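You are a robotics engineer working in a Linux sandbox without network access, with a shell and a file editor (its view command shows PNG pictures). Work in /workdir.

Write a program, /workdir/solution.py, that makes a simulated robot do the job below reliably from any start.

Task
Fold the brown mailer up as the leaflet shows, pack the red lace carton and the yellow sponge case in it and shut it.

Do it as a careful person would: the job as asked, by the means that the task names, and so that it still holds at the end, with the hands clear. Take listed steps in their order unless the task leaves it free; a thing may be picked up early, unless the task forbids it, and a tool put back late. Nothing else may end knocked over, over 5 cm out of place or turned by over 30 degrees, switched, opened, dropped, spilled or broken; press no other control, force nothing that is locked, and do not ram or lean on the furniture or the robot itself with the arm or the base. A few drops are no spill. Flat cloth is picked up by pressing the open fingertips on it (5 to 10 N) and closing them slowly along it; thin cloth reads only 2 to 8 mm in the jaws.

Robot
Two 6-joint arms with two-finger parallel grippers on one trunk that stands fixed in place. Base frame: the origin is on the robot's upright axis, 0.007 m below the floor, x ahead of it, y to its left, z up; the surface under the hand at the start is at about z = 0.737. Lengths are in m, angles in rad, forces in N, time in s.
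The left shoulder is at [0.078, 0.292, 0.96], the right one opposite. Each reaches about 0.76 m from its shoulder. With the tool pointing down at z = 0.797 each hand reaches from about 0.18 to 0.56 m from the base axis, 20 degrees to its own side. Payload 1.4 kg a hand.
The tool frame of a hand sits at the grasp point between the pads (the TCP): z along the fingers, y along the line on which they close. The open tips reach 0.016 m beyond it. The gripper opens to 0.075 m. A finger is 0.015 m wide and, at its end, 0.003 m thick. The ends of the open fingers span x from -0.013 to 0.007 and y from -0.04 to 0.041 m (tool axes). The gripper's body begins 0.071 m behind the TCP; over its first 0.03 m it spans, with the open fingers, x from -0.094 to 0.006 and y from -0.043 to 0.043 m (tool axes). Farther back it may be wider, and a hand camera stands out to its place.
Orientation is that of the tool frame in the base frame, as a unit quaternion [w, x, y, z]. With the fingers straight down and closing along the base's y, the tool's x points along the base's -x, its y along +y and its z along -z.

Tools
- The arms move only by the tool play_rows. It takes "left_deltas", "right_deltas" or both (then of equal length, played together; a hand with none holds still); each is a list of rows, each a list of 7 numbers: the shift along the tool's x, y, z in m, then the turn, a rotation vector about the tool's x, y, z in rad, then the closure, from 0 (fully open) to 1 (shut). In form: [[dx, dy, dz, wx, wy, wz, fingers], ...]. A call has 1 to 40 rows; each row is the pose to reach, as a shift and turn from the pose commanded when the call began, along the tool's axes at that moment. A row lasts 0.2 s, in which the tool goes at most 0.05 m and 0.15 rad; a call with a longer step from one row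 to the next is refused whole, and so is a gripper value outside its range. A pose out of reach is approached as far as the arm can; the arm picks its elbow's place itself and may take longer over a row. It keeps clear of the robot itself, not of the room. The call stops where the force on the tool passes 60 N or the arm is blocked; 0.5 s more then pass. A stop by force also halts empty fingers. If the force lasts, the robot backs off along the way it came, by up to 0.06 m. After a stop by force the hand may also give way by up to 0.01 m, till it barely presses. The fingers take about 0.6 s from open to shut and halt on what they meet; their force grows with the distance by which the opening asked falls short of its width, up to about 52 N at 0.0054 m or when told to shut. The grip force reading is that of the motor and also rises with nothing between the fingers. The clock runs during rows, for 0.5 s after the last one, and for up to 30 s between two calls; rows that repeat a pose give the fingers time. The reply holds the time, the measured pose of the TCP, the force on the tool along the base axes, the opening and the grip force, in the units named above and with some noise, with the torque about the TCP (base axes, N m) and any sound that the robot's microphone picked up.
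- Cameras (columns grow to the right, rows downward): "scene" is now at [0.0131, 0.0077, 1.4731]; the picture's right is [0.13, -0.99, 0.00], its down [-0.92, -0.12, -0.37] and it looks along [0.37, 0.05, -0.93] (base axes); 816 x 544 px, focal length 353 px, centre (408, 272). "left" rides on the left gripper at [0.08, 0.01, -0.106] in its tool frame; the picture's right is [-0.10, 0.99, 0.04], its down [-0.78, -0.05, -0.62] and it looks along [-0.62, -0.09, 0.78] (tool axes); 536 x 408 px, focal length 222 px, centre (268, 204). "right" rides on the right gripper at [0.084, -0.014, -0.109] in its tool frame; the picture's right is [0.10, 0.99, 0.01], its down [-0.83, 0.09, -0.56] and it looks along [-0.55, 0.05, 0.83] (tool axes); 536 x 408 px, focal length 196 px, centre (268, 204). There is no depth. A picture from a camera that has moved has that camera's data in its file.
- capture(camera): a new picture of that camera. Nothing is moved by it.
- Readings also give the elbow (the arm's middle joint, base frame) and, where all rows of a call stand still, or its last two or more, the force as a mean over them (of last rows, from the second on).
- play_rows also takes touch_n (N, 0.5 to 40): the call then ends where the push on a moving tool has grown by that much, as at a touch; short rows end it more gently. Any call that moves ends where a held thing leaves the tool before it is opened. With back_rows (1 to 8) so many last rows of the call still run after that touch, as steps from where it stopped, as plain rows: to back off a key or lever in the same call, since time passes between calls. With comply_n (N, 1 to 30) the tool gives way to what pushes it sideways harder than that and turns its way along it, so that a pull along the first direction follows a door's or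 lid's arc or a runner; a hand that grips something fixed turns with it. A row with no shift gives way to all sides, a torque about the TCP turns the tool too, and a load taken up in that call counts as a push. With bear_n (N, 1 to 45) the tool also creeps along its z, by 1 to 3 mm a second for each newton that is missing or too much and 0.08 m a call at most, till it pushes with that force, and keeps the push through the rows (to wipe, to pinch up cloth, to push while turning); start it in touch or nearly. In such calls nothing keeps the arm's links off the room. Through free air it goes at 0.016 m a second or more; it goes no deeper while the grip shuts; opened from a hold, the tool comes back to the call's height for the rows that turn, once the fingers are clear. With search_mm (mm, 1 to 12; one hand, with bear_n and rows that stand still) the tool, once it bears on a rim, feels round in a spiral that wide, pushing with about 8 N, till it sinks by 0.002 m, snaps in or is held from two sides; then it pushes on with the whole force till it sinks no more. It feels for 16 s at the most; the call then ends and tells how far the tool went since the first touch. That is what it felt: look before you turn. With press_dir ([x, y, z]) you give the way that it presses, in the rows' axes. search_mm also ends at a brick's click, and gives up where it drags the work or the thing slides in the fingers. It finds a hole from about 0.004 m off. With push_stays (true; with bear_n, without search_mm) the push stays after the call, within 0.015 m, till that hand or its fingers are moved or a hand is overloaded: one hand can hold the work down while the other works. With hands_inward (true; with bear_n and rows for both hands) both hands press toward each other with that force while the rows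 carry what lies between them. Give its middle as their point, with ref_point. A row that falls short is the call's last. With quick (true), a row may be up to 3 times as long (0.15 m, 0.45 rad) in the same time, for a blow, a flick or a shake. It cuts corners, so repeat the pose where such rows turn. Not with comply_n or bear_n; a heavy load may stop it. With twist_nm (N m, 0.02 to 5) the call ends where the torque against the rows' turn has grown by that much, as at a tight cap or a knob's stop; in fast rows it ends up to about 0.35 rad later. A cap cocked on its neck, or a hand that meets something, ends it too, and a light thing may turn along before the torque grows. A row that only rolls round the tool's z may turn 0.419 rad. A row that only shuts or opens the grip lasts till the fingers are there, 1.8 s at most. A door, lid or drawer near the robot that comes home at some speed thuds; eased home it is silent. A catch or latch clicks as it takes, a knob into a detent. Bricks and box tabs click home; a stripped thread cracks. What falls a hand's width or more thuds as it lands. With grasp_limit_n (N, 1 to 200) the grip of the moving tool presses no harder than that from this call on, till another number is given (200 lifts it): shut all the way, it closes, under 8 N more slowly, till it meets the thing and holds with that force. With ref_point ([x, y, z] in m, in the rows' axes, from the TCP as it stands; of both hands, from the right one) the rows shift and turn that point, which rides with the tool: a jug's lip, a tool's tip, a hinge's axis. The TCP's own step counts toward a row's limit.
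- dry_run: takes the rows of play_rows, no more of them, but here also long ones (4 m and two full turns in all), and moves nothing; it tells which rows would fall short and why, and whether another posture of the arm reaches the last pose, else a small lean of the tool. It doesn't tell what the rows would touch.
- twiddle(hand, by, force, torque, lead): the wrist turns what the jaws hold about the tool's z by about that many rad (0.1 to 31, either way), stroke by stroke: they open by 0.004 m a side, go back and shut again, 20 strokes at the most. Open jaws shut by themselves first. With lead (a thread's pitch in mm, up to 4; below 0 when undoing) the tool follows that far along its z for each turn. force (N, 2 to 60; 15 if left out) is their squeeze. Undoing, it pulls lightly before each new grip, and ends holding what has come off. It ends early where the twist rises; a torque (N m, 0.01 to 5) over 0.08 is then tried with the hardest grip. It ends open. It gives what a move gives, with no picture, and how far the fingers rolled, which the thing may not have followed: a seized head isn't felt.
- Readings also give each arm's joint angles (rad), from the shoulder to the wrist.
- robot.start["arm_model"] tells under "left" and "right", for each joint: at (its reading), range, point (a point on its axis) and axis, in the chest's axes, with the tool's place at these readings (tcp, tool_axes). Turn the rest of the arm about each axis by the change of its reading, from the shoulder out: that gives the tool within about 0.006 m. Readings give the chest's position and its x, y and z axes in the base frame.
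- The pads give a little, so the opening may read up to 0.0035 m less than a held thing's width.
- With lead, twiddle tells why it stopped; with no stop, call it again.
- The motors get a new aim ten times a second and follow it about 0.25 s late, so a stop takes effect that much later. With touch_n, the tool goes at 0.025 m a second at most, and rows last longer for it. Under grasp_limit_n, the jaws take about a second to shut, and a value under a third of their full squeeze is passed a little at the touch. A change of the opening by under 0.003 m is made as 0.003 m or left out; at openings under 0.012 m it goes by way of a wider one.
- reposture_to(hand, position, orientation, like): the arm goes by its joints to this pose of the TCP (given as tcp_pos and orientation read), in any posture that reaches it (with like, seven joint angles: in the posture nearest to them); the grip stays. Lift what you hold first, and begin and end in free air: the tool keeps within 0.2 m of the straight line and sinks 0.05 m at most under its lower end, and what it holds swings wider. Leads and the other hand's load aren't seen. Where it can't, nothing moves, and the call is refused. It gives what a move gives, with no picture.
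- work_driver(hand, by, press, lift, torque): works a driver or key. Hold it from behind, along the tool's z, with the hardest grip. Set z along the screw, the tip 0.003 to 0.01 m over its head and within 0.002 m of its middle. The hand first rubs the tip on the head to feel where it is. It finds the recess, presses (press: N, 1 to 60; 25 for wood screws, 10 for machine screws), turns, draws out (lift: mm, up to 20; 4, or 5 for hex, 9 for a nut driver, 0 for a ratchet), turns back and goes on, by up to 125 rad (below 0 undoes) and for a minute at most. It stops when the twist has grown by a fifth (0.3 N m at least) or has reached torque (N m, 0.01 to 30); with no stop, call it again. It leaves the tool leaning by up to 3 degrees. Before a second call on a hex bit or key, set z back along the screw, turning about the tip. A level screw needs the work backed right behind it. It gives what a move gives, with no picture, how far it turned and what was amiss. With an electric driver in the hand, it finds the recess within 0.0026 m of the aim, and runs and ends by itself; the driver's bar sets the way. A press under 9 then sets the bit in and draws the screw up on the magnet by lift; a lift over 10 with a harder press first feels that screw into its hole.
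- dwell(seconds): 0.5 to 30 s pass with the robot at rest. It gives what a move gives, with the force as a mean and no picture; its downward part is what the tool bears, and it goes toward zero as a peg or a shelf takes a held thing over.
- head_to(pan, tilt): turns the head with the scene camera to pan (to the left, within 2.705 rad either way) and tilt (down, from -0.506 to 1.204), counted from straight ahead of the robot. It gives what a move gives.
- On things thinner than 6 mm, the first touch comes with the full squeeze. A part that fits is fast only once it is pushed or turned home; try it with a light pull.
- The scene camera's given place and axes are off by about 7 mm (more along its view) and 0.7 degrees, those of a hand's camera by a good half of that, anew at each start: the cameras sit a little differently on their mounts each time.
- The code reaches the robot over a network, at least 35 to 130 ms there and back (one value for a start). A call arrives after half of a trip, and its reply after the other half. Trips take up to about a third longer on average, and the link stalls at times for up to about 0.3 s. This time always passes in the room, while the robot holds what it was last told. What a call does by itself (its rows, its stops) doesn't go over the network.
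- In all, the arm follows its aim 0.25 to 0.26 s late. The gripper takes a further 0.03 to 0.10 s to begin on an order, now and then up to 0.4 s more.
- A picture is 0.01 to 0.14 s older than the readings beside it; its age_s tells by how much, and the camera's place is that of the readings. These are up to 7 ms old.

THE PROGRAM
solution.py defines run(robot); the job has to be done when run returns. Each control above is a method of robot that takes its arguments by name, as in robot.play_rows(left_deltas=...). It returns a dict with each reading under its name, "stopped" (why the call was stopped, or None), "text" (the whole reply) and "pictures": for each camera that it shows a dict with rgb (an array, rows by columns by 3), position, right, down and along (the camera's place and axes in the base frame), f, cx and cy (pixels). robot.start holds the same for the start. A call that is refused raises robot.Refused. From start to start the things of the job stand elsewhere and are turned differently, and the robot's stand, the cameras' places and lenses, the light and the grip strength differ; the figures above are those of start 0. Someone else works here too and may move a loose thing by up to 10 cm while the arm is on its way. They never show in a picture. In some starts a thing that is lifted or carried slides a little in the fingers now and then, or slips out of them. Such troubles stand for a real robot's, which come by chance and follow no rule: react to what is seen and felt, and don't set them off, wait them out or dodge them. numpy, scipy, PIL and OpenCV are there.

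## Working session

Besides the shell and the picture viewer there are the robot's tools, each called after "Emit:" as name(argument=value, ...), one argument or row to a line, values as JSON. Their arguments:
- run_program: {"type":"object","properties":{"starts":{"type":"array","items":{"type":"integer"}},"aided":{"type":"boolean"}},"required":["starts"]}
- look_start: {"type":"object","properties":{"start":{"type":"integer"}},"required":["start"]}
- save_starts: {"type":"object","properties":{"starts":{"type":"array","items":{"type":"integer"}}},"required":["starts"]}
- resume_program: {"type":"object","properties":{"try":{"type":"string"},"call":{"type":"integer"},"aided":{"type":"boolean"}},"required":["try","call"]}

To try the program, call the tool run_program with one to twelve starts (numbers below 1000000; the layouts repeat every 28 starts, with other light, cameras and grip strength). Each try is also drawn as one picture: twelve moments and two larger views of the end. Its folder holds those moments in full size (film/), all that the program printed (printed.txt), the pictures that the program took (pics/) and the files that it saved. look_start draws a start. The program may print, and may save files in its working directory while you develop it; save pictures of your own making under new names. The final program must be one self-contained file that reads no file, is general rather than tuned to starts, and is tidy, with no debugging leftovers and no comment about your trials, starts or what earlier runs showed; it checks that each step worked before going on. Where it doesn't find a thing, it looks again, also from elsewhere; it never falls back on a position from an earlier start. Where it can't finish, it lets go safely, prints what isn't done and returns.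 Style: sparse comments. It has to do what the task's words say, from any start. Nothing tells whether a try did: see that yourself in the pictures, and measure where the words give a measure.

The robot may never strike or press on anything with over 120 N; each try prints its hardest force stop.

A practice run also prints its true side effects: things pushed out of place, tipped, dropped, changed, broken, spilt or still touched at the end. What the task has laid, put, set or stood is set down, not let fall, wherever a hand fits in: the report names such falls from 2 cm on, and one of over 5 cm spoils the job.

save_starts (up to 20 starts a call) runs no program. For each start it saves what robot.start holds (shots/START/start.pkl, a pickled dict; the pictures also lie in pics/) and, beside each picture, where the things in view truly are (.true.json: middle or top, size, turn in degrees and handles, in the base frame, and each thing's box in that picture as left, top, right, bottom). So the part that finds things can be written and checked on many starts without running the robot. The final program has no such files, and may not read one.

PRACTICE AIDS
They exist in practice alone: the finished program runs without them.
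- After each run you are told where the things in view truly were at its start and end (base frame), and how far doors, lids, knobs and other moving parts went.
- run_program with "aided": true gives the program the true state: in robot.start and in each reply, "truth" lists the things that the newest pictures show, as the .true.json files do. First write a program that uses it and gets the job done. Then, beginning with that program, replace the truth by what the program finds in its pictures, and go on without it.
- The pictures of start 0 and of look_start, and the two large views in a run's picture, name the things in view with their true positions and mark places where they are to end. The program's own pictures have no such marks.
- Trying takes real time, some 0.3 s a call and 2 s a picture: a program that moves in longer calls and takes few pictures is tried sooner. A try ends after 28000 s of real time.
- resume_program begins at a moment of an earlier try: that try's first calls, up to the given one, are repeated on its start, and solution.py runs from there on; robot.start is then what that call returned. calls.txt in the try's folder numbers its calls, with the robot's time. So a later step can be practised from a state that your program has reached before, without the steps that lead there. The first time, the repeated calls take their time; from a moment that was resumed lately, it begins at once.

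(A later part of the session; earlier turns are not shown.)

```bash
cd /workdir && cat dev/final.sh && bash dev/final.sh; diff solution.py /tmp/solution_167.py && echo SAME; wc solution.py; grep -n -i -B6 -A6 "stopped" runs/167_start25/log.txt | head -80; for s in 345 351 311 0 10 25; do echo $s; tail -n 3 runs/167_start$s/log.txt; done
```

```text
#!/bin/bash
cd /workdir && cat src/[a-i]_*.py src/j_main.txt | grep -v '# DEV' > solution.py && python3 -m py_compile solution.py && wc solution.py
 1487  8735 71548 solution.py
SAME
 1487  8735 71548 solution.py
129-  seen 25 scene 271 of 352 [385.5  -0.7 726.9 -90.6] front=28 back=40 lid=-1 tuck=-2 Lbe=88 Lwing=-3 Louter=-2 Ltop=1 Rbe=85 Router=-1 Rtop=1
130-#96 t205 | L [-80,-130,69] e[0,0,-1] F[-2,-2,2] w0 
131-#97 t208 | R [19,26,13] e[-1,-2,1] F[-1,0,2] w0 
132-#98 t210 | R [24,17,-5] e[-19,29,21] F[2,5,34] w0 
133-#99 t212 | L [-59,-142,5] e[1,-1,0] F[2,-2,2] w0 
134-#100 t216 | L [-63,-84,43] e[-5,-16,-11] F[1,-5,-2] w0 front=73
135:#101 t219 | L [-62,-37,29] e[1,-10,4] F[0,-2,5] w0 | r [20,27,3] e[-23,39,29] F[4,-2,14] w1 BOX[0.389,-0.001,0.727] -92.0 0 front=143 back=38 Lfe=-21 Rfe=-21 stopped in row 13 (right hand): the force on the tool passed its limit at 60 N (the readings are from after the stop); the commanded pose is now the measured one
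136:RETRY fold_front a move fell short: stopped in row 13 (right hand): the force on the tool passed its limit at 60 N (the readings are from after the stop); the commanded pose is now the measured one
137-#102 t220 | L [-62,-37,29] e[0,0,0] F[1,-1,7] w0 | R [20,27,3] e[0,0,0] F[3,-1,15] w0 
138-#103 t221 | R [29,13,23] e[4,-8,-9] F[-5,5,-4] w0 BOX[0.391,-0.002,0.727] -92.0 0 front=142 Lfe=-18 Rfe=-18
139-#104 t223 | L [-72,-50,50] e[-1,-1,-4] F[1,2,-3] w0 BOX[0.406,0.002,0.731] -97.0 3 front=83 Lfe=-9 Rfe=-9
140-#105 t226 | R [217,-14,105] e[2,-6,-5] F[-1,3,0] w0 BOX[0.407,0.002,0.731] -97.0 3 front=81
141-#106 t229 | L [-216,-13,108] e[-1,-1,-2] F[1,1,1] w0 BOX[0.407,0.002,0.727] -97.0 0 front=80
142-  TRUE [0.407, 0.002, 0.727] -97.0 tilt 0 front=80 Lfe=-9 Lbe=86 Rfe=-9 Rbe=84
--
205-#153 t366 | L [-97,-18,91] e[-3,-2,-2] F[1,0,-2] w75 Lfe=84 Lbe=86
206-#154 t366 | R [115,24,30] e[6,-8,-7] F[-2,1,0] w2 BOX[0.357,-0.005,0.737] -96.0 5 Rbe=85 Router=4
207-#155 t370 | L [-230,6,13] e[-4,-2,-4] F[-5,4,-3] w0 BOX[0.358,-0.006,0.737] -96.0 4 
208-#156 t371 | R [111,20,26] e[-1,4,6] F[2,2,6] w2 BOX[0.357,-0.004,0.727] -97.0 0 back=87 Louter=7 Ltop=5 Linner=4 Rbe=86 Router=1
209-#157 t374 | L [-149,7,106] e[-4,-1,-5] F[-2,0,-2] w0 BOX[0.356,-0.004,0.727] -97.0 0 Lfe=85 Louter=53 Ltop=27 Linner=10
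210-#158 t379 | L [-91,12,25] e[2,4,1] F[1,0,0] w33 Lfe=90 Lbe=90 Louter=90 Ltop=99 Linner=52
211:#159 t381 | L [-102,11,22] e[2,1,-1] F[-1,0,0] w11 | r [110,21,28] e[-1,5,8] F[0,0,2] w2 BOX[0.355,-0.004,0.728] -96.0 0 Ltop=69 Linner=109 stopped in row 7 (left hand): the held thing left the tool; the commanded pose is now the measured one
212-#160 t382 | L [-105,8,22] e[-1,-2,-1] F[0,-1,-2] w11 | R [106,24,27] e[-5,7,7] F[4,-1,7] w2 BOX[0.355,-0.001,0.727] -95.0 0 Rbe=87
213-#161 t383 | L [-105,8,22] e[0,-2,-1] F[0,1,0] w9 BOX[0.355,-0.001,0.727] -94.0 0 
214-#162 t385 | L [-105,29,32] e[0,0,0] F[0,1,1] w12 BOX[0.356,0.0,0.727] -95.0 0 
215-#163 t386 | L [-105,28,26] e[0,-1,0] F[-2,0,3] w16 
216-#164 t388 | L [-104,28,26] e[1,-1,0] F[-2,-1,1] w9 
217-#165 t389 | L [-104,29,26] e[1,0,0] F[-1,-1,1] w17 BOX[0.356,0.001,0.727] -95.0 0 Ltop=71 Linner=101
--
233-#179 t420 | R [95,-17,90] e[1,-1,-3] F[0,1,-1] w75 Rfe=87 Rbe=85
234-#180 t421 | L [-108,9,25] e[0,1,0] F[2,3,0] w9 BOX[0.361,0.003,0.739] -95.0 6 
235-#181 t424 | R [231,10,13] e[5,2,-4] F[4,0,1] w0 BOX[0.361,0.005,0.738] -95.0 6 
236-#182 t425 | L [-105,7,24] e[4,13,7] F[-3,-5,13] w9 | r [229,9,14] e[3,1,-3] F[1,1,0] w0 BOX[0.361,0.004,0.728] -95.0 0 Router=10 Rtop=5 Rinner=5
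237-#183 t428 | R [148,8,108] e[2,0,-3] F[1,0,-2] w0 BOX[0.361,0.004,0.727] -95.0 0 Rbe=87 Router=65 Rtop=8 Rinner=7
238-#184 t433 | R [91,11,26] e[-2,3,2] F[3,-2,4] w33 BOX[0.361,0.005,0.727] -95.0 0 Rfe=90 Rbe=90 Router=90 Rtop=99 Rinner=48
239:#185 t436 | l [-107,9,25] e[3,15,9] F[-1,0,3] w9 | R [101,14,23] e[-3,4,0] F[-1,0,-1] w12 BOX[0.361,0.006,0.727] -95.0 0 Rtop=70 Rinner=109 stopped in row 7 (right hand): the held thing left the tool; the commanded pose is now the measured one
240-#186 t437 | L [-106,7,23] e[3,13,7] F[-2,-1,13] w9 | R [102,11,23] e[-2,1,0] F[0,-1,-2] w12 
241-#187 t438 | R [103,11,24] e[-2,1,1] F[-1,-1,0] w8 BOX[0.361,0.005,0.727] -95.0 0 Rinner=110
242-#188 t440 | R [104,28,31] e[-1,-1,-1] F[2,-1,3] w13 Rinner=109
243-#189 t441 | R [106,28,26] e[1,-1,0] F[-1,0,-1] w18 
244-#190 t442 | R [104,29,26] e[-1,0,0] F[-2,0,1] w9 BOX[0.361,0.004,0.727] -95.0 0 
245-#191 t445 | R [104,28,24] e[-11,14,14] F[-2,-1,7] w9 Rtop=79 Rinner=101
345
#289 t663 | L [-434,-135,192] e[-1,1,0] F[0,0,-2] w0 | R [364,-79,191] e[0,0,0] F[-1,1,0] w0 
front=89 lid=91 Louter=90 Ltop=93 Linner=86 Rwing=89 Router=90 Rtop=92 Rinner=88
DONE
351
#284 t629 | L [-440,-85,195] e[-1,1,1] F[1,-1,-1] w0 | R [357,-136,194] e[-2,0,0] F[-2,-4,-1] w0 
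Lwing=89 Louter=90 Ltop=91 Linner=89 Rwing=89 Router=90 Rtop=92 Rinner=88
DONE
311
#282 t634 | L [-414,-135,198] e[2,-1,-1] F[1,-5,-1] w0 | R [382,-73,198] e[0,0,0] F[0,-1,1] w0 
front=89 lid=91 tuck=89 Lwing=89 Louter=90 Ltop=88 Linner=91 Rwing=90 Router=90 Rtop=90 Rinner=89
DONE
0
#306 t683 | L [-386,-113,192] e[0,1,0] F[1,-4,-2] w0 | R [413,-109,191] e[0,1,-1] F[-1,-2,-1] w0 
  TRUE [0.416, 0.013, 0.739] -91.0 tilt 0 Lwing=89 Louter=90 Ltop=92 Linner=88 Rfe=90 Rwing=89 Router=90 Rtop=91 Rinner=88
DONE
10
#284 t646 | L [-424,-133,203] e[0,1,-2] F[2,-5,-2] w0 | R [372,-70,206] e[0,1,0] F[-1,-5,-2] w0 
  TRUE [0.396, -0.04, 0.722] -95.0 tilt 0 front=89 back=91 lid=91 tuck=88 Lwing=89 Louter=90 Ltop=92 Linner=87 Rwing=89 Router=90 Rtop=91 Rinner=89
DONE
25
#310 t693 | L [-389,-119,203] e[-1,1,0] F[2,-4,0] w0 | R [408,-40,205] e[0,0,2] F[-1,-5,-2] w0 
Louter=90 Ltop=90 Linner=89 Rwing=89 Router=90 Rtop=90 Rinner=90
DONE
```

Emit:
run_program(
  starts=[371,372,373,374,375,376,377,378,379,380,381,382],
)

```text
start 371: the program ran to its end; ended at 702 s after 322 calls; force stops 0; side effects: none; picture: runs/168_start371/film.png
truly, at the start (base frame, m): brown mailer middle [0.429, -0.084, 0.738], turned -71.0 degrees; red lace carton middle [0.473, 0.277, 0.745], turned 106.0 degrees; brown mailer inside top [0.432, -0.083, 0.739], turned -71.0 degrees; yellow sponge case middle [0.464, -0.451, 0.745], turned 84.0 degrees; brown mailer right front ear middle [0.38, -0.243, 0.738], turned to -0.0 degrees (shut 90.0, open 0.0); brown mailer left inner wall middle [0.362, 0.114, 0.738], turned to 0.0 degrees (shut 90.0, open 0.0); brown mailer right inner wall middle [0.495, -0.283, 0.738], turned to 0.0 degrees (shut 90.0, open 0.0); lace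 stud middle [0.736, 0.372, 0.753], turned -89.0 degrees; brown mailer right wall top middle [0.484, -0.25, 0.738], turned to 0.0 degrees (shut 90.0, open 0.0); lace stud middle [0.737, 0.33, 0.753], turned -89.0 degrees; brown mailer left wall top middle [0.373, 0.081, 0.738], turned to 0.0 degrees (shut 90.0, open 0.0)
truly, at the end (base frame, m): red lace carton middle [0.445, -0.013, 0.748], turned 178.0 degrees; brown mailer right wall top middle [0.429, -0.157, 0.801], turned to 91.2 degrees (shut 90.0, open 0.0); brown mailer right outer wall middle [0.429, -0.16, 0.77], turned to 89.6 degrees (shut 90.0, open 0.0); brown mailer right inner wall middle [0.429, -0.153, 0.77], turned to 88.2 degrees (shut 90.0, open 0.0); brown mailer right lid wing middle [0.429, -0.149, 0.775], turned to 89.1 degrees (shut 90.0, open 0.0); brown mailer front wall middle [0.367, -0.048, 0.769], turned to 89.2 degrees (shut 90.0, open 0.0); brown mailer tuck flap middle [0.37, -0.049, 0.768], turned to 88.7 degrees (shut 90.0, open 0.0); brown mailer left wall top middle [0.438, 0.054, 0.801], turned to 90.4 degrees (shut 90.0, open 0.0); brown mailer lid middle [0.434, -0.052, 0.798], turned to 90.9 degrees (shut 90.0, open 0.0); brown mailer left outer wall middle [0.438, 0.057, 0.769], turned to 89.6 degrees (shut 90.0, open 0.0); brown mailer left inner wall middle [0.438, 0.05, 0.77], turned to 89.0 degrees (shut 90.0, open 0.0); brown mailer left lid wing middle [0.437, 0.046, 0.775], turned to 89.1 degrees (shut 90.0, open 0.0); brown mailer back wall middle [0.499, -0.055, 0.769], turned to 91.1 degrees (shut 90.0, open 0.0)
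truly, parts that move: brown mailer right front ear turns from 90 (shut) to 0 (open) degrees: -0 at the start, -32.8 to 149.7 on the way, 89.6 at the end; brown mailer left inner wall turns from 90 (shut) to 0 (open) degrees: 0 at the start, 0 to 109.2 on the way, 89 at the end; brown mailer right inner wall turns from 90 (shut) to 0 (open) degrees: 0 at the start, 0 to 110.2 on the way, 88.2 at the end; brown mailer right wall top turns from 90 (shut) to 0 (open) degrees: 0 at the start, 0 to 99.3 on the way, 91.2 at the end; brown mailer left wall top turns from 90 (shut) to 0 (open) degrees: 0 at the start, 0 to 99.2 on the way, 90.4 at the end; brown mailer right outer wall turns from 90 (shut) to 0 (open) degrees: 0 at the start, 0 to 90.3 on the way, 89.6 at the end; brown mailer front wall turns from 90 (shut) to 0 (open) degrees: 0 at the start, 0 to 148.1 on the way, 89.2 at the end; brown mailer right back ear turns from 90 (shut) to 0 (open) degrees: 0 at the start, 0 to 147.7 on the way, 89.6 at the end

start 372: the program ran to its end; ended at 688 s after 324 calls; force stops 0; side effects: none; picture: runs/168_start372/film.png
truly, at the start (base frame, m): brown mailer middle [0.315, -0.047, 0.725], turned -94.0 degrees; red lace carton middle [0.389, 0.291, 0.733], turned -83.0 degrees; brown mailer inside top [0.319, -0.047, 0.727], turned -94.0 degrees; yellow sponge case middle [0.299, -0.406, 0.733], turned 11.0 degrees; brown mailer left outer wall middle [0.326, 0.093, 0.725], turned to 0.0 degrees (shut 90.0, open 0.0); brown mailer left wall top middle [0.329, 0.128, 0.725], turned to 0.0 degrees (shut 90.0, open 0.0); brown mailer left inner wall middle [0.331, 0.162, 0.725], turned to 0.0 degrees (shut 90.0, open 0.0); brown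 mailer left back ear middle [0.422, 0.081, 0.725], turned to 0.0 degrees (shut 90.0, open 0.0); brown mailer left front ear middle [0.229, 0.095, 0.725], turned to -0.0 degrees (shut 90.0, open 0.0); brown mailer right outer wall middle [0.305, -0.186, 0.725], turned to 0.0 degrees (shut 90.0, open 0.0); brown mailer right wall top middle [0.302, -0.221, 0.725], turned to 0.0 degrees (shut 90.0, open 0.0); brown mailer right back ear middle [0.402, -0.188, 0.725], turned to 0.0 degrees (shut 90.0, open 0.0); brown mailer right inner wall middle [0.3, -0.255, 0.725], turned to 0.0 degrees (shut 90.0, open 0.0); brown mailer back wall middle [0.413, -0.054, 0.725], turned to -0.0 degrees (shut 90.0, open 0.0); brown mailer front wall middle [0.218, -0.039, 0.725], turned to 0.0 degrees (shut 90.0, open 0.0); brown mailer right front ear middle [0.209, -0.174, 0.725], turned to -0.0 degrees (shut 90.0, open 0.0)
truly, at the end (base frame, m): red lace carton middle [0.422, 0.022, 0.736], turned 1.0 degrees; yellow sponge case middle [0.43, -0.057, 0.736], turned 0.0 degrees; brown mailer right wall top middle [0.415, -0.122, 0.788], turned to 90.9 degrees (shut 90.0, open 0.0); brown mailer right outer wall middle [0.415, -0.126, 0.757], turned to 89.6 degrees (shut 90.0, open 0.0); brown mailer right inner wall middle [0.415, -0.118, 0.757], turned to 88.4 degrees (shut 90.0, open 0.0); brown mailer right lid wing middle [0.415, -0.114, 0.763], turned to 89.1 degrees (shut 90.0, open 0.0); brown mailer left wall top middle [0.413, 0.088, 0.788], turned to 92.3 degrees (shut 90.0, open 0.0); brown mailer left outer wall middle [0.413, 0.091, 0.757], turned to 89.6 degrees (shut 90.0, open 0.0); brown mailer left inner wall middle [0.413, 0.084, 0.757], turned to 87.0 degrees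 (shut 90.0, open 0.0); brown mailer left lid wing middle [0.413, 0.08, 0.763], turned to 89.1 degrees (shut 90.0, open 0.0); red t-shirt middle [0.642, -0.443, 0.756], its own corners (two of the hem, then the upper outer ends) [[0.563, -0.441, 0.725], [0.635, -0.439, 0.725], [0.682, -0.546, 0.725], [0.595, -0.362, 0.725]], the middle of its top edge [0.723, -0.474, 0.729], 20% lying open; lace stud middle [0.655, 0.309, 0.741], turned -95.0 degrees; brown mailer front wall middle [0.347, -0.018, 0.757], turned to 89.2 degrees (shut 90.0, open 0.0); brown mailer tuck flap middle [0.35, -0.018, 0.756], turned to 88.8 degrees (shut 90.0, open 0.0); brown mailer lid middle [0.414, -0.017, 0.786], turned to 90.9 degrees (shut 90.0, open 0.0); lace stud middle [0.651, 0.268, 0.741], turned -95.0 degrees
truly, parts that move: brown mailer left outer wall turns from 90 (shut) to 0 (open) degrees: 0 at the start, -0.2 to 90.4 on the way, 89.6 at the end; brown mailer left wall top turns from 90 (shut) to 0 (open) degrees: 0 at the start, 0 to 99.2 on the way, 92.3 at the end; brown mailer left inner wall turns from 90 (shut) to 0 (open) degrees: 0 at the start, 0 to 110.4 on the way, 87 at the end; brown mailer left back ear turns from 90 (shut) to 0 (open) degrees: 0 at the start, 0 to 146.7 on the way, 89.6 at the end; brown mailer left front ear turns from 90 (shut) to 0 (open) degrees: -0 at the start, -27.9 to 149.9 on the way, 89.6 at the end; brown mailer right outer wall turns from 90 (shut) to 0 (open) degrees: 0 at the start, 0 to 90.4 on the way, 89.6 at the end; brown mailer right wall top turns from 90 (shut) to 0 (open) degrees: 0 at the start, 0 to 99.4 on the way, 90.9 at the end; brown mailer right back ear turns from 90 (shut) to 0 (open) degrees: 0 at the start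, 0 to 145.7 on the way, 89.6 at the end

start 373: the program ran to its end; ended at 660 s after 292 calls; force stops 0; side effects: none; picture: runs/168_start373/film.png
truly, at the start (base frame, m): brown mailer middle [0.374, -0.028, 0.739], turned -86.0 degrees; red lace carton middle [0.346, 0.283, 0.747], turned -129.0 degrees; brown mailer inside top [0.378, -0.028, 0.741], turned -86.0 degrees; yellow sponge case middle [0.363, -0.463, 0.747], turned 161.0 degrees; brown mailer left front ear middle [0.268, 0.1, 0.739], turned to -0.0 degrees (shut 90.0, open 0.0); brown mailer front wall middle [0.276, -0.035, 0.739], turned to 0.0 degrees (shut 90.0, open 0.0); brown mailer left outer wall middle [0.364, 0.112, 0.739], turned to 0.0 degrees (shut 90.0, open 0.0); brown mailer left wall top middle [0.362, 0.147, 0.739], turned to 0.0 degrees (shut 90.0, open 0.0); brown mailer right wall top middle [0.386, -0.202, 0.739], turned to 0.0 degrees (shut 90.0, open 0.0); brown mailer right front ear middle [0.287, -0.169, 0.739], turned to -0.0 degrees (shut 90.0, open 0.0); brown mailer right outer wall middle [0.384, -0.168, 0.739], turned to 0.0 degrees (shut 90.0, open 0.0); brown mailer right inner wall middle [0.389, -0.237, 0.739], turned to 0.0 degrees (shut 90.0, open 0.0); brown mailer left inner wall middle [0.359, 0.181, 0.739], turned to 0.0 degrees (shut 90.0, open 0.0); brown mailer right back ear middle [0.48, -0.156, 0.739], turned to 0.0 degrees (shut 90.0, open 0.0); brown mailer left back ear middle [0.461, 0.113, 0.739], turned to 0.0 degrees (shut 90.0, open 0.0); brown mailer back wall middle [0.472, -0.021, 0.739], turned to -0.0 degrees (shut 90.0, open 0.0)
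truly, at the end (base frame, m): red lace carton middle [0.413, -0.005, 0.75], turned 177.0 degrees; brown mailer right wall top middle [0.395, -0.149, 0.802], turned to 90.6 degrees (shut 90.0, open 0.0); brown mailer right outer wall middle [0.395, -0.153, 0.771], turned to 89.6 degrees (shut 90.0, open 0.0); brown mailer right inner wall middle [0.395, -0.146, 0.771], turned to 88.8 degrees (shut 90.0, open 0.0); brown mailer right lid wing middle [0.395, -0.142, 0.776], turned to 89.1 degrees (shut 90.0, open 0.0); lace stud middle [0.609, 0.383, 0.755], turned -88.0 degrees; lace stud middle [0.61, 0.341, 0.755], turned -88.0 degrees; lace stud middle [0.611, 0.299, 0.755], turned -88.0 degrees; brown mailer left wall top middle [0.407, 0.061, 0.802], turned to 90.8 degrees (shut 90.0, open 0.0); orange elastic lace middle [0.64, 0.384, 0.755]; lace stud middle [0.612, 0.258, 0.755], turned -88.0 degrees; brown mailer left outer wall middle [0.407, 0.064, 0.771], turned to 89.6 degrees (shut 90.0, open 0.0); orange elastic lace middle [0.641, 0.342, 0.755]; brown mailer lid middle [0.401, -0.044, 0.8], turned to 90.9 degrees (shut 90.0, open 0.0); brown mailer left inner wall middle [0.407, 0.057, 0.771], turned to 88.5 degrees (shut 90.0, open 0.0); brown mailer front wall middle [0.334, -0.041, 0.771], turned to 89.2 degrees (shut 90.0, open 0.0)
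truly, parts that move: brown mailer left front ear turns from 90 (shut) to 0 (open) degrees: -0 at the start, -36.7 to 147.8 on the way, 89.6 at the end; brown mailer front wall turns from 90 (shut) to 0 (open) degrees: 0 at the start, 0 to 149 on the way, 89.2 at the end; brown mailer left outer wall turns from 90 (shut) to 0 (open) degrees: 0 at the start, -0.3 to 90.4 on the way, 89.6 at the end; brown mailer left wall top turns from 90 (shut) to 0 (open) degrees: 0 at the start, 0 to 99.1 on the way, 90.8 at the end; brown mailer right wall top turns from 90 (shut) to 0 (open) degrees: 0 at the start, 0 to 99.4 on the way, 90.6 at the end; brown mailer right front ear turns from 90 (shut) to 0 (open) degrees: -0 at the start, -36.7 to 149 on the way, 89.6 at the end; brown mailer right outer wall turns from 90 (shut) to 0 (open) degrees: 0 at the start, 0 to 90.4 on the way, 89.6 at the end; brown mailer right inner wall turns from 90 (shut) to 0 (open) degrees: 0 at the start, 0 to 111.3 on the way, 88.8 at the end

start 374: the program ran to its end; ended at 630 s after 284 calls; force stops 0; side effects: none; picture: runs/168_start374/film.png
truly, at the start (base frame, m): brown mailer middle [0.38, -0.124, 0.722], turned -82.0 degrees; red lace carton middle [0.434, 0.281, 0.729], turned 109.0 degrees; brown mailer inside top [0.384, -0.123, 0.723], turned -82.0 degrees; yellow sponge case middle [0.319, -0.49, 0.729], turned -118.0 degrees; brown mailer right front ear middle [0.302, -0.271, 0.722], turned to -0.0 degrees (shut 90.0, open 0.0); brown mailer right wall top middle [0.404, -0.297, 0.722], turned to 0.0 degrees (shut 90.0, open 0.0); brown mailer right inner wall middle [0.408, -0.331, 0.722], turned to 0.0 degrees (shut 90.0, open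 0.0); brown mailer right outer wall middle [0.399, -0.263, 0.722], turned to 0.0 degrees (shut 90.0, open 0.0); brown mailer right back ear middle [0.494, -0.245, 0.722], turned to 0.0 degrees (shut 90.0, open 0.0); brown mailer front wall middle [0.283, -0.137, 0.722], turned to 0.0 degrees (shut 90.0, open 0.0); brown mailer back wall middle [0.477, -0.111, 0.722], turned to -0.0 degrees (shut 90.0, open 0.0); brown mailer right lid wing middle [0.591, -0.217, 0.722], turned to 0.0 degrees (shut 90.0, open 0.0); brown mailer lid middle [0.573, -0.098, 0.722], turned to 0.0 degrees (shut 90.0, open 0.0); brown mailer left front ear middle [0.266, -0.003, 0.722], turned to -0.0 degrees (shut 90.0, open 0.0); brown mailer left inner wall middle [0.352, 0.083, 0.722], turned to 0.0 degrees (shut 90.0, open 0.0); brown mailer left outer wall middle [0.361, 0.015, 0.722], turned to 0.0 degrees (shut 90.0, open 0.0)
truly, at the end (base frame, m): brown mailer middle [0.381, -0.058, 0.722], turned -93.0 degrees; red lace carton middle [0.393, -0.019, 0.732], turned 177.0 degrees; brown mailer inside top [0.385, -0.058, 0.723], turned -93.0 degrees; brown mailer right wall top middle [0.375, -0.163, 0.785], turned to 92.0 degrees (shut 90.0, open 0.0); brown mailer right outer wall middle [0.375, -0.166, 0.754], turned to 89.6 degrees (shut 90.0, open 0.0); brown mailer right lid wing middle [0.375, -0.155, 0.759], turned to 89.1 degrees (shut 90.0, open 0.0); brown mailer right inner wall middle [0.375, -0.159, 0.754], turned to 87.4 degrees (shut 90.0, open 0.0); brown mailer left wall top middle [0.388, 0.047, 0.785], turned to 91.8 degrees (shut 90.0, open 0.0); brown mailer lid middle [0.382, -0.058, 0.783], turned to 90.9 degrees (shut 90.0, open 0.0); brown mailer front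 wall middle [0.315, -0.054, 0.753], turned to 89.2 degrees (shut 90.0, open 0.0); brown mailer left outer wall middle [0.388, 0.05, 0.754], turned to 89.6 degrees (shut 90.0, open 0.0); brown mailer tuck flap middle [0.318, -0.054, 0.752], turned to 88.7 degrees (shut 90.0, open 0.0); brown mailer left inner wall middle [0.387, 0.043, 0.754], turned to 87.5 degrees (shut 90.0, open 0.0); brown mailer left lid wing middle [0.387, 0.039, 0.759], turned to 89.1 degrees (shut 90.0, open 0.0); brown mailer back wall middle [0.447, -0.062, 0.754], turned to 91.2 degrees (shut 90.0, open 0.0); red t-shirt middle [0.683, -0.52, 0.752], its own corners (two of the hem, then the upper outer ends) [[0.604, -0.516, 0.722], [0.677, -0.515, 0.722], [0.722, -0.623, 0.721], [0.637, -0.438, 0.721]], the middle of its top edge [0.764, -0.551, 0.725], 20% lying open
truly, parts that move: brown mailer right front ear turns from 90 (shut) to 0 (open) degrees: -0 at the start, -24.8 to 149.5 on the way, 89.6 at the end; brown mailer right wall top turns from 90 (shut) to 0 (open) degrees: 0 at the start, 0 to 99.3 on the way, 92 at the end; brown mailer right inner wall turns from 90 (shut) to 0 (open) degrees: 0 at the start, 0 to 111.5 on the way, 87.4 at the end; brown mailer right outer wall turns from 90 (shut) to 0 (open) degrees: 0 at the start, 0 to 90.4 on the way, 89.6 at the end; brown mailer right back ear turns from 90 (shut) to 0 (open) degrees: 0 at the start, 0 to 148 on the way, 89.6 at the end; brown mailer front wall turns from 90 (shut) to 0 (open) degrees: 0 at the start, 0 to 145.3 on the way, 89.2 at the end; brown mailer back wall turns from 90 (shut) to 0 (open) degrees: -0 at the start, -2.9 to 91.2 on the way, 91.2 at the end; brown mailer right lid wing turns from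 90 (shut) to 0 (open) degrees: 0 at the start, 0 to 147 on the way, 89.1 at the end

start 375: the program ran to its end; ended at 649 s after 290 calls; force stops 0; side effects: none; picture: runs/168_start375/film.png
truly, at the start (base frame, m): brown mailer middle [0.399, -0.06, 0.73], turned -83.0 degrees; red lace carton middle [0.331, 0.341, 0.738], turned -103.0 degrees; brown mailer inside top [0.403, -0.06, 0.732], turned -83.0 degrees; yellow sponge case middle [0.519, -0.398, 0.738], turned 25.0 degrees; brown mailer left front ear middle [0.287, 0.063, 0.73], turned to -0.0 degrees (shut 90.0, open 0.0); brown mailer left wall top middle [0.379, 0.114, 0.73], turned to 0.0 degrees (shut 90.0, open 0.0); brown mailer left outer wall middle [0.383, 0.079, 0.73], turned to 0.0 degrees (shut 90.0, open 0.0); brown mailer left inner wall middle [0.375, 0.148, 0.73], turned to 0.0 degrees (shut 90.0, open 0.0); brown mailer front wall middle [0.302, -0.072, 0.73], turned to 0.0 degrees (shut 90.0, open 0.0); brown mailer left back ear middle [0.48, 0.085, 0.73], turned to 0.0 degrees (shut 90.0, open 0.0); brown mailer back wall middle [0.497, -0.049, 0.73], turned to -0.0 degrees (shut 90.0, open 0.0); brown mailer right inner wall middle [0.424, -0.268, 0.73], turned to 0.0 degrees (shut 90.0, open 0.0); brown mailer right front ear middle [0.319, -0.205, 0.73], turned to -0.0 degrees (shut 90.0, open 0.0); brown mailer right wall top middle [0.42, -0.234, 0.73], turned to 0.0 degrees (shut 90.0, open 0.0); brown mailer left lid wing middle [0.58, 0.083, 0.73], turned to 0.0 degrees (shut 90.0, open 0.0); brown mailer right outer wall middle [0.416, -0.199, 0.73], turned to 0.0 degrees (shut 90.0, open 0.0)
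truly, at the end (base frame, m): red lace carton middle [0.413, 0.035, 0.741], turned 179.0 degrees; brown mailer left wall top middle [0.404, 0.101, 0.793], turned to 90.5 degrees (shut 90.0, open 0.0); brown mailer right wall top middle [0.402, -0.109, 0.793], turned to 91.1 degrees (shut 90.0, open 0.0); brown mailer left outer wall middle [0.404, 0.105, 0.762], turned to 89.6 degrees (shut 90.0, open 0.0); brown mailer right outer wall middle [0.402, -0.113, 0.762], turned to 89.6 degrees (shut 90.0, open 0.0); brown mailer left inner wall middle [0.404, 0.097, 0.762], turned to 88.9 degrees (shut 90.0, open 0.0); brown mailer right inner wall middle [0.402, -0.105, 0.762], turned to 88.3 degrees (shut 90.0, open 0.0); brown mailer right lid wing middle [0.401, -0.101, 0.767], turned to 89.1 degrees (shut 90.0, open 0.0); lace stud middle [0.641, 0.443, 0.745], turned -84.0 degrees; lace stud middle [0.645, 0.401, 0.745], turned -84.0 degrees; lace stud middle [0.649, 0.36, 0.745], turned -84.0 degrees; lace stud middle [0.653, 0.318, 0.745], turned -84.0 degrees; orange elastic lace middle [0.671, 0.446, 0.745]; lace stud middle [0.658, 0.276, 0.745], turned -84.0 degrees; orange elastic lace middle [0.676, 0.405, 0.745]; orange elastic lace middle [0.68, 0.363, 0.745]
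truly, parts that move: brown mailer left front ear turns from 90 (shut) to 0 (open) degrees: -0 at the start, -38.7 to 147 on the way, 89.6 at the end; brown mailer left wall top turns from 90 (shut) to 0 (open) degrees: 0 at the start, 0 to 96.7 on the way, 90.5 at the end; brown mailer left outer wall turns from 90 (shut) to 0 (open) degrees: 0 at the start, -0.2 to 90.4 on the way, 89.6 at the end; brown mailer left inner wall turns from 90 (shut) to 0 (open) degrees: 0 at the start, 0 to 111.4 on the way, 88.9 at the end; brown mailer front wall turns from 90 (shut) to 0 (open) degrees: 0 at the start, 0 to 149.4 on the way, 89.2 at the end; brown mailer left back ear turns from 90 (shut) to 0 (open) degrees: 0 at the start, 0 to 149.5 on the way, 89.6 at the end; brown mailer back wall turns from 90 (shut) to 0 (open) degrees: -0 at the start, -0 to 91.2 on the way, 91.2 at the end; brown mailer right inner wall turns from 90 (shut) to 0 (open) degrees: 0 at the start, 0 to 110.8 on the way, 88.3 at the end

start 376: the program ran to its end; ended at 625 s after 284 calls; force stops 0; side effects: none; picture: runs/168_start376/film.png
truly, at the start (base frame, m): brown mailer middle [0.397, 0.002, 0.733], turned -72.0 degrees; red lace carton middle [0.347, 0.332, 0.74], turned -83.0 degrees; brown mailer inside top [0.401, 0.003, 0.734], turned -72.0 degrees; yellow sponge case middle [0.35, -0.339, 0.74], turned -41.0 degrees; brown mailer right front ear middle [0.348, -0.157, 0.733], turned to -0.0 degrees (shut 90.0, open 0.0); brown mailer front wall middle [0.304, -0.029, 0.733], turned to 0.0 degrees (shut 90.0, open 0.0); brown mailer right outer wall middle [0.441, -0.131, 0.733], turned to 0.0 degrees (shut 90.0, open 0.0); brown mailer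 right wall top middle [0.452, -0.164, 0.733], turned to 0.0 degrees (shut 90.0, open 0.0); brown mailer left wall top middle [0.342, 0.168, 0.733], turned to 0.0 degrees (shut 90.0, open 0.0); brown mailer left inner wall middle [0.331, 0.2, 0.733], turned to 0.0 degrees (shut 90.0, open 0.0); brown mailer right inner wall middle [0.463, -0.197, 0.733], turned to 0.0 degrees (shut 90.0, open 0.0); brown mailer left outer wall middle [0.353, 0.135, 0.733], turned to 0.0 degrees (shut 90.0, open 0.0); brown mailer left front ear middle [0.263, 0.099, 0.733], turned to -0.0 degrees (shut 90.0, open 0.0); brown mailer left back ear middle [0.446, 0.16, 0.733], turned to 0.0 degrees (shut 90.0, open 0.0); brown mailer right back ear middle [0.531, -0.096, 0.733], turned to 0.0 degrees (shut 90.0, open 0.0); brown mailer back wall middle [0.49, 0.033, 0.733], turned to -0.0 degrees (shut 90.0, open 0.0)
truly, at the end (base frame, m): red lace carton middle [0.432, 0.037, 0.743], turned -4.0 degrees; brown mailer right wall top middle [0.413, -0.107, 0.796], turned to 91.1 degrees (shut 90.0, open 0.0); brown mailer left wall top middle [0.427, 0.103, 0.796], turned to 89.7 degrees (shut 90.0, open 0.0); lace stud middle [0.602, 0.368, 0.748], turned -84.0 degrees; brown mailer right outer wall middle [0.413, -0.111, 0.764], turned to 89.6 degrees (shut 90.0, open 0.0); brown mailer left outer wall middle [0.428, 0.106, 0.764], turned to 89.6 degrees (shut 90.0, open 0.0); lace stud middle [0.606, 0.326, 0.748], turned -84.0 degrees; brown mailer right inner wall middle [0.414, -0.104, 0.764], turned to 88.2 degrees (shut 90.0, open 0.0); brown mailer right lid wing middle [0.413, -0.1, 0.77], turned to 89.1 degrees (shut 90.0, open 0.0); brown mailer left inner wall middle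 [0.427, 0.099, 0.765], turned to 89.6 degrees (shut 90.0, open 0.0); brown mailer left lid wing middle [0.426, 0.095, 0.77], turned to 89.3 degrees (shut 90.0, open 0.0); lace holder middle [0.629, 0.413, 0.738], turned -85.0 degrees; orange elastic lace middle [0.637, 0.329, 0.748]; lace stud middle [0.668, 0.332, 0.748], turned 95.0 degrees; brown mailer front wall middle [0.354, 0.002, 0.764], turned to 89.2 degrees (shut 90.0, open 0.0); brown mailer lid middle [0.421, -0.002, 0.793], turned to 90.9 degrees (shut 90.0, open 0.0)
truly, parts that move: brown mailer right front ear turns from 90 (shut) to 0 (open) degrees: -0 at the start, -55.4 to 148.8 on the way, 89.6 at the end; brown mailer front wall turns from 90 (shut) to 0 (open) degrees: 0 at the start, 0 to 153.9 on the way, 89.2 at the end; brown mailer right outer wall turns from 90 (shut) to 0 (open) degrees: 0 at the start, -0.2 to 90.4 on the way, 89.6 at the end; brown mailer right wall top turns from 90 (shut) to 0 (open) degrees: 0 at the start, 0 to 98.9 on the way, 91.1 at the end; brown mailer left wall top turns from 90 (shut) to 0 (open) degrees: 0 at the start, 0 to 94.2 on the way, 89.7 at the end; brown mailer left inner wall turns from 90 (shut) to 0 (open) degrees: 0 at the start, 0 to 111.1 on the way, 89.6 at the end; brown mailer right inner wall turns from 90 (shut) to 0 (open) degrees: 0 at the start, 0 to 111.3 on the way, 88.2 at the end; brown mailer left outer wall turns from 90 (shut) to 0 (open) degrees: 0 at the start, 0 to 90.4 on the way, 89.6 at the end

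start 377: the program ran to its end; ended at 616 s after 280 calls; force stops 0; side effects: none; picture: runs/168_start377/film.png
truly, at the start (base frame, m): brown mailer middle [0.386, 0.013, 0.733], turned -95.0 degrees; red lace carton middle [0.41, 0.41, 0.741], turned 165.0 degrees; brown mailer inside top [0.39, 0.013, 0.735], turned -95.0 degrees; yellow sponge case middle [0.406, -0.316, 0.741], turned -24.0 degrees; brown mailer right front ear middle [0.278, -0.113, 0.733], turned to -0.0 degrees (shut 90.0, open 0.0); brown mailer left wall top middle [0.402, 0.187, 0.733], turned to 0.0 degrees (shut 90.0, open 0.0); brown mailer left outer wall middle [0.399, 0.153, 0.733], turned to 0.0 degrees (shut 90.0, open 0.0); brown mailer left front ear middle [0.302, 0.156, 0.733], turned to -0.0 degrees (shut 90.0, open 0.0); brown mailer right outer wall middle [0.374, -0.126, 0.733], turned to 0.0 degrees (shut 90.0, open 0.0); brown mailer left inner wall middle [0.405, 0.221, 0.733], turned to 0.0 degrees (shut 90.0, open 0.0); brown mailer right wall top middle [0.371, -0.161, 0.733], turned to 0.0 degrees (shut 90.0, open 0.0); brown mailer right inner wall middle [0.368, -0.195, 0.733], turned to 0.0 degrees (shut 90.0, open 0.0); brown mailer front wall middle [0.289, 0.022, 0.733], turned to 0.0 degrees (shut 90.0, open 0.0); brown mailer left back ear middle [0.495, 0.139, 0.733], turned to 0.0 degrees (shut 90.0, open 0.0); brown mailer right back ear middle [0.471, -0.13, 0.733], turned to 0.0 degrees (shut 90.0, open 0.0); brown mailer back wall middle [0.484, 0.004, 0.733], turned to -0.0 degrees (shut 90.0, open 0.0)
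truly, at the end (base frame, m): red lace carton middle [0.41, 0.04, 0.744], turned 180.0 degrees; brown mailer left wall top middle [0.401, 0.104, 0.796], turned to 92.4 degrees (shut 90.0, open 0.0); brown mailer right wall top middle [0.399, -0.106, 0.796], turned to 90.6 degrees (shut 90.0, open 0.0); brown mailer left outer wall middle [0.401, 0.108, 0.765], turned to 89.6 degrees (shut 90.0, open 0.0); brown mailer left inner wall middle [0.401, 0.1, 0.765], turned to 86.9 degrees (shut 90.0, open 0.0); brown mailer left lid wing middle [0.4, 0.096, 0.77], turned to 89.0 degrees (shut 90.0, open 0.0); brown mailer right outer wall middle [0.399, -0.109, 0.765], turned to 89.6 degrees (shut 90.0, open 0.0); brown mailer right inner wall middle [0.399, -0.102, 0.765], turned to 88.7 degrees (shut 90.0, open 0.0); brown mailer right lid wing middle [0.399, -0.098, 0.77], turned to 89.1 degrees (shut 90.0, open 0.0); lace stud middle [0.693, 0.408, 0.749], turned -91.0 degrees; lace stud middle [0.693, 0.366, 0.749], turned -91.0 degrees; brown mailer lid middle [0.4, -0.001, 0.794], turned to 90.9 degrees (shut 90.0, open 0.0); brown mailer front wall middle [0.333, 0.0, 0.765], turned to 89.2 degrees (shut 90.0, open 0.0); lace stud middle [0.692, 0.324, 0.749], turned -91.0 degrees; brown mailer tuck flap middle [0.336, 0.0, 0.764], turned to 88.7 degrees (shut 90.0, open 0.0); lace stud middle [0.692, 0.282, 0.749], turned -91.0 degrees
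truly, parts that move: brown mailer right front ear turns from 90 (shut) to 0 (open) degrees: -0 at the start, -47 to 147.7 on the way, 89.6 at the end; brown mailer left wall top turns from 90 (shut) to 0 (open) degrees: 0 at the start, 0 to 99 on the way, 92.4 at the end; brown mailer left outer wall turns from 90 (shut) to 0 (open) degrees: 0 at the start, 0 to 90.4 on the way, 89.6 at the end; brown mailer left front ear turns from 90 (shut) to 0 (open) degrees: -0 at the start, -47 to 148.6 on the way, 89.6 at the end; brown mailer right outer wall turns from 90 (shut) to 0 (open) degrees: 0 at the start, -0.2 to 90.4 on the way, 89.6 at the end; brown mailer left inner wall turns from 90 (shut) to 0 (open) degrees: 0 at the start, 0 to 100.8 on the way, 86.9 at the end; brown mailer right wall top turns from 90 (shut) to 0 (open) degrees: 0 at the start, 0 to 99.3 on the way, 90.6 at the end; brown mailer right inner wall turns from 90 (shut) to 0 (open) degrees: 0 at the start, 0 to 101.1 on the way, 88.7 at the end

start 378: the program ran to its end; ended at 639 s after 285 calls; force stops 0; side effects: none; picture: runs/168_start378/film.png
truly, at the start (base frame, m): brown mailer middle [0.329, -0.085, 0.733], turned -99.0 degrees; red lace carton middle [0.373, 0.314, 0.741], turned 60.0 degrees; brown mailer inside top [0.333, -0.086, 0.735], turned -99.0 degrees; yellow sponge case middle [0.387, -0.413, 0.741], turned -34.0 degrees; brown mailer left front ear middle [0.255, 0.063, 0.733], turned to -0.0 degrees (shut 90.0, open 0.0); brown mailer left outer wall middle [0.351, 0.053, 0.733], turned to 0.0 degrees (shut 90.0, open 0.0); brown mailer left wall top middle [0.357, 0.087, 0.733], turned to 0.0 degrees (shut 90.0, open 0.0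); brown mailer left inner wall middle [0.362, 0.121, 0.733], turned to 0.0 degrees (shut 90.0, open 0.0); brown mailer front wall middle [0.233, -0.07, 0.733], turned to 0.0 degrees (shut 90.0, open 0.0); brown mailer right inner wall middle [0.297, -0.292, 0.733], turned to 0.0 degrees (shut 90.0, open 0.0); brown mailer left back ear middle [0.446, 0.033, 0.733], turned to 0.0 degrees (shut 90.0, open 0.0); brown mailer right wall top middle [0.302, -0.258, 0.733], turned to 0.0 degrees (shut 90.0, open 0.0); brown mailer back wall middle [0.426, -0.101, 0.733], turned to -0.0 degrees (shut 90.0, open 0.0); brown mailer right outer wall middle [0.307, -0.224, 0.733], turned to 0.0 degrees (shut 90.0, open 0.0); brown mailer right front ear middle [0.213, -0.203, 0.733], turned to -0.0 degrees (shut 90.0, open 0.0); brown mailer right back ear middle [0.404, -0.234, 0.733], turned to 0.0 degrees (shut 90.0, open 0.0)
truly, at the end (base frame, m): red lace carton middle [0.421, 0.029, 0.744], turned 1.0 degrees; brown mailer right wall top middle [0.414, -0.115, 0.796], turned to 90.5 degrees (shut 90.0, open 0.0); brown mailer right outer wall middle [0.414, -0.118, 0.765], turned to 89.6 degrees (shut 90.0, open 0.0); brown mailer left wall top middle [0.411, 0.095, 0.796], turned to 91.4 degrees (shut 90.0, open 0.0); brown mailer right inner wall middle [0.414, -0.111, 0.765], turned to 88.8 degrees (shut 90.0, open 0.0); brown mailer right lid wing middle [0.413, -0.107, 0.77], turned to 89.1 degrees (shut 90.0, open 0.0); brown mailer left outer wall middle [0.411, 0.099, 0.765], turned to 89.6 degrees (shut 90.0, open 0.0); brown mailer left inner wall middle [0.411, 0.091, 0.765], turned to 88.0 degrees (shut 90.0, open 0.0); lace stud middle [0.634, 0.345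, 0.748], turned -89.0 degrees; lace stud middle [0.635, 0.303, 0.748], turned -89.0 degrees; lace stud middle [0.636, 0.261, 0.748], turned -89.0 degrees; orange elastic lace middle [0.665, 0.345, 0.748]; orange elastic lace middle [0.666, 0.303, 0.748]; lace stud middle [0.636, 0.219, 0.748], turned -89.0 degrees; brown mailer front wall middle [0.345, -0.011, 0.764], turned to 89.2 degrees (shut 90.0, open 0.0); brown mailer lid middle [0.413, -0.01, 0.794], turned to 90.9 degrees (shut 90.0, open 0.0)
truly, parts that move: brown mailer left front ear turns from 90 (shut) to 0 (open) degrees: -0 at the start, -24.8 to 149.6 on the way, 89.6 at the end; brown mailer left outer wall turns from 90 (shut) to 0 (open) degrees: 0 at the start, -0.2 to 90.4 on the way, 89.6 at the end; brown mailer left wall top turns from 90 (shut) to 0 (open) degrees: 0 at the start, 0 to 98.3 on the way, 91.4 at the end; brown mailer left inner wall turns from 90 (shut) to 0 (open) degrees: 0 at the start, 0 to 111.5 on the way, 88 at the end; brown mailer front wall turns from 90 (shut) to 0 (open) degrees: 0 at the start, 0 to 145.3 on the way, 89.2 at the end; brown mailer right inner wall turns from 90 (shut) to 0 (open) degrees: 0 at the start, 0 to 110.1 on the way, 88.8 at the end; brown mailer left back ear turns from 90 (shut) to 0 (open) degrees: 0 at the start, 0 to 147.3 on the way, 89.6 at the end; brown mailer right wall top turns from 90 (shut) to 0 (open) degrees: 0 at the start, 0 to 99.2 on the way, 90.5 at the end

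start 379: the program ran to its end; ended at 629 s after 284 calls; force stops 0; side effects: none; picture: runs/168_start379/film.png
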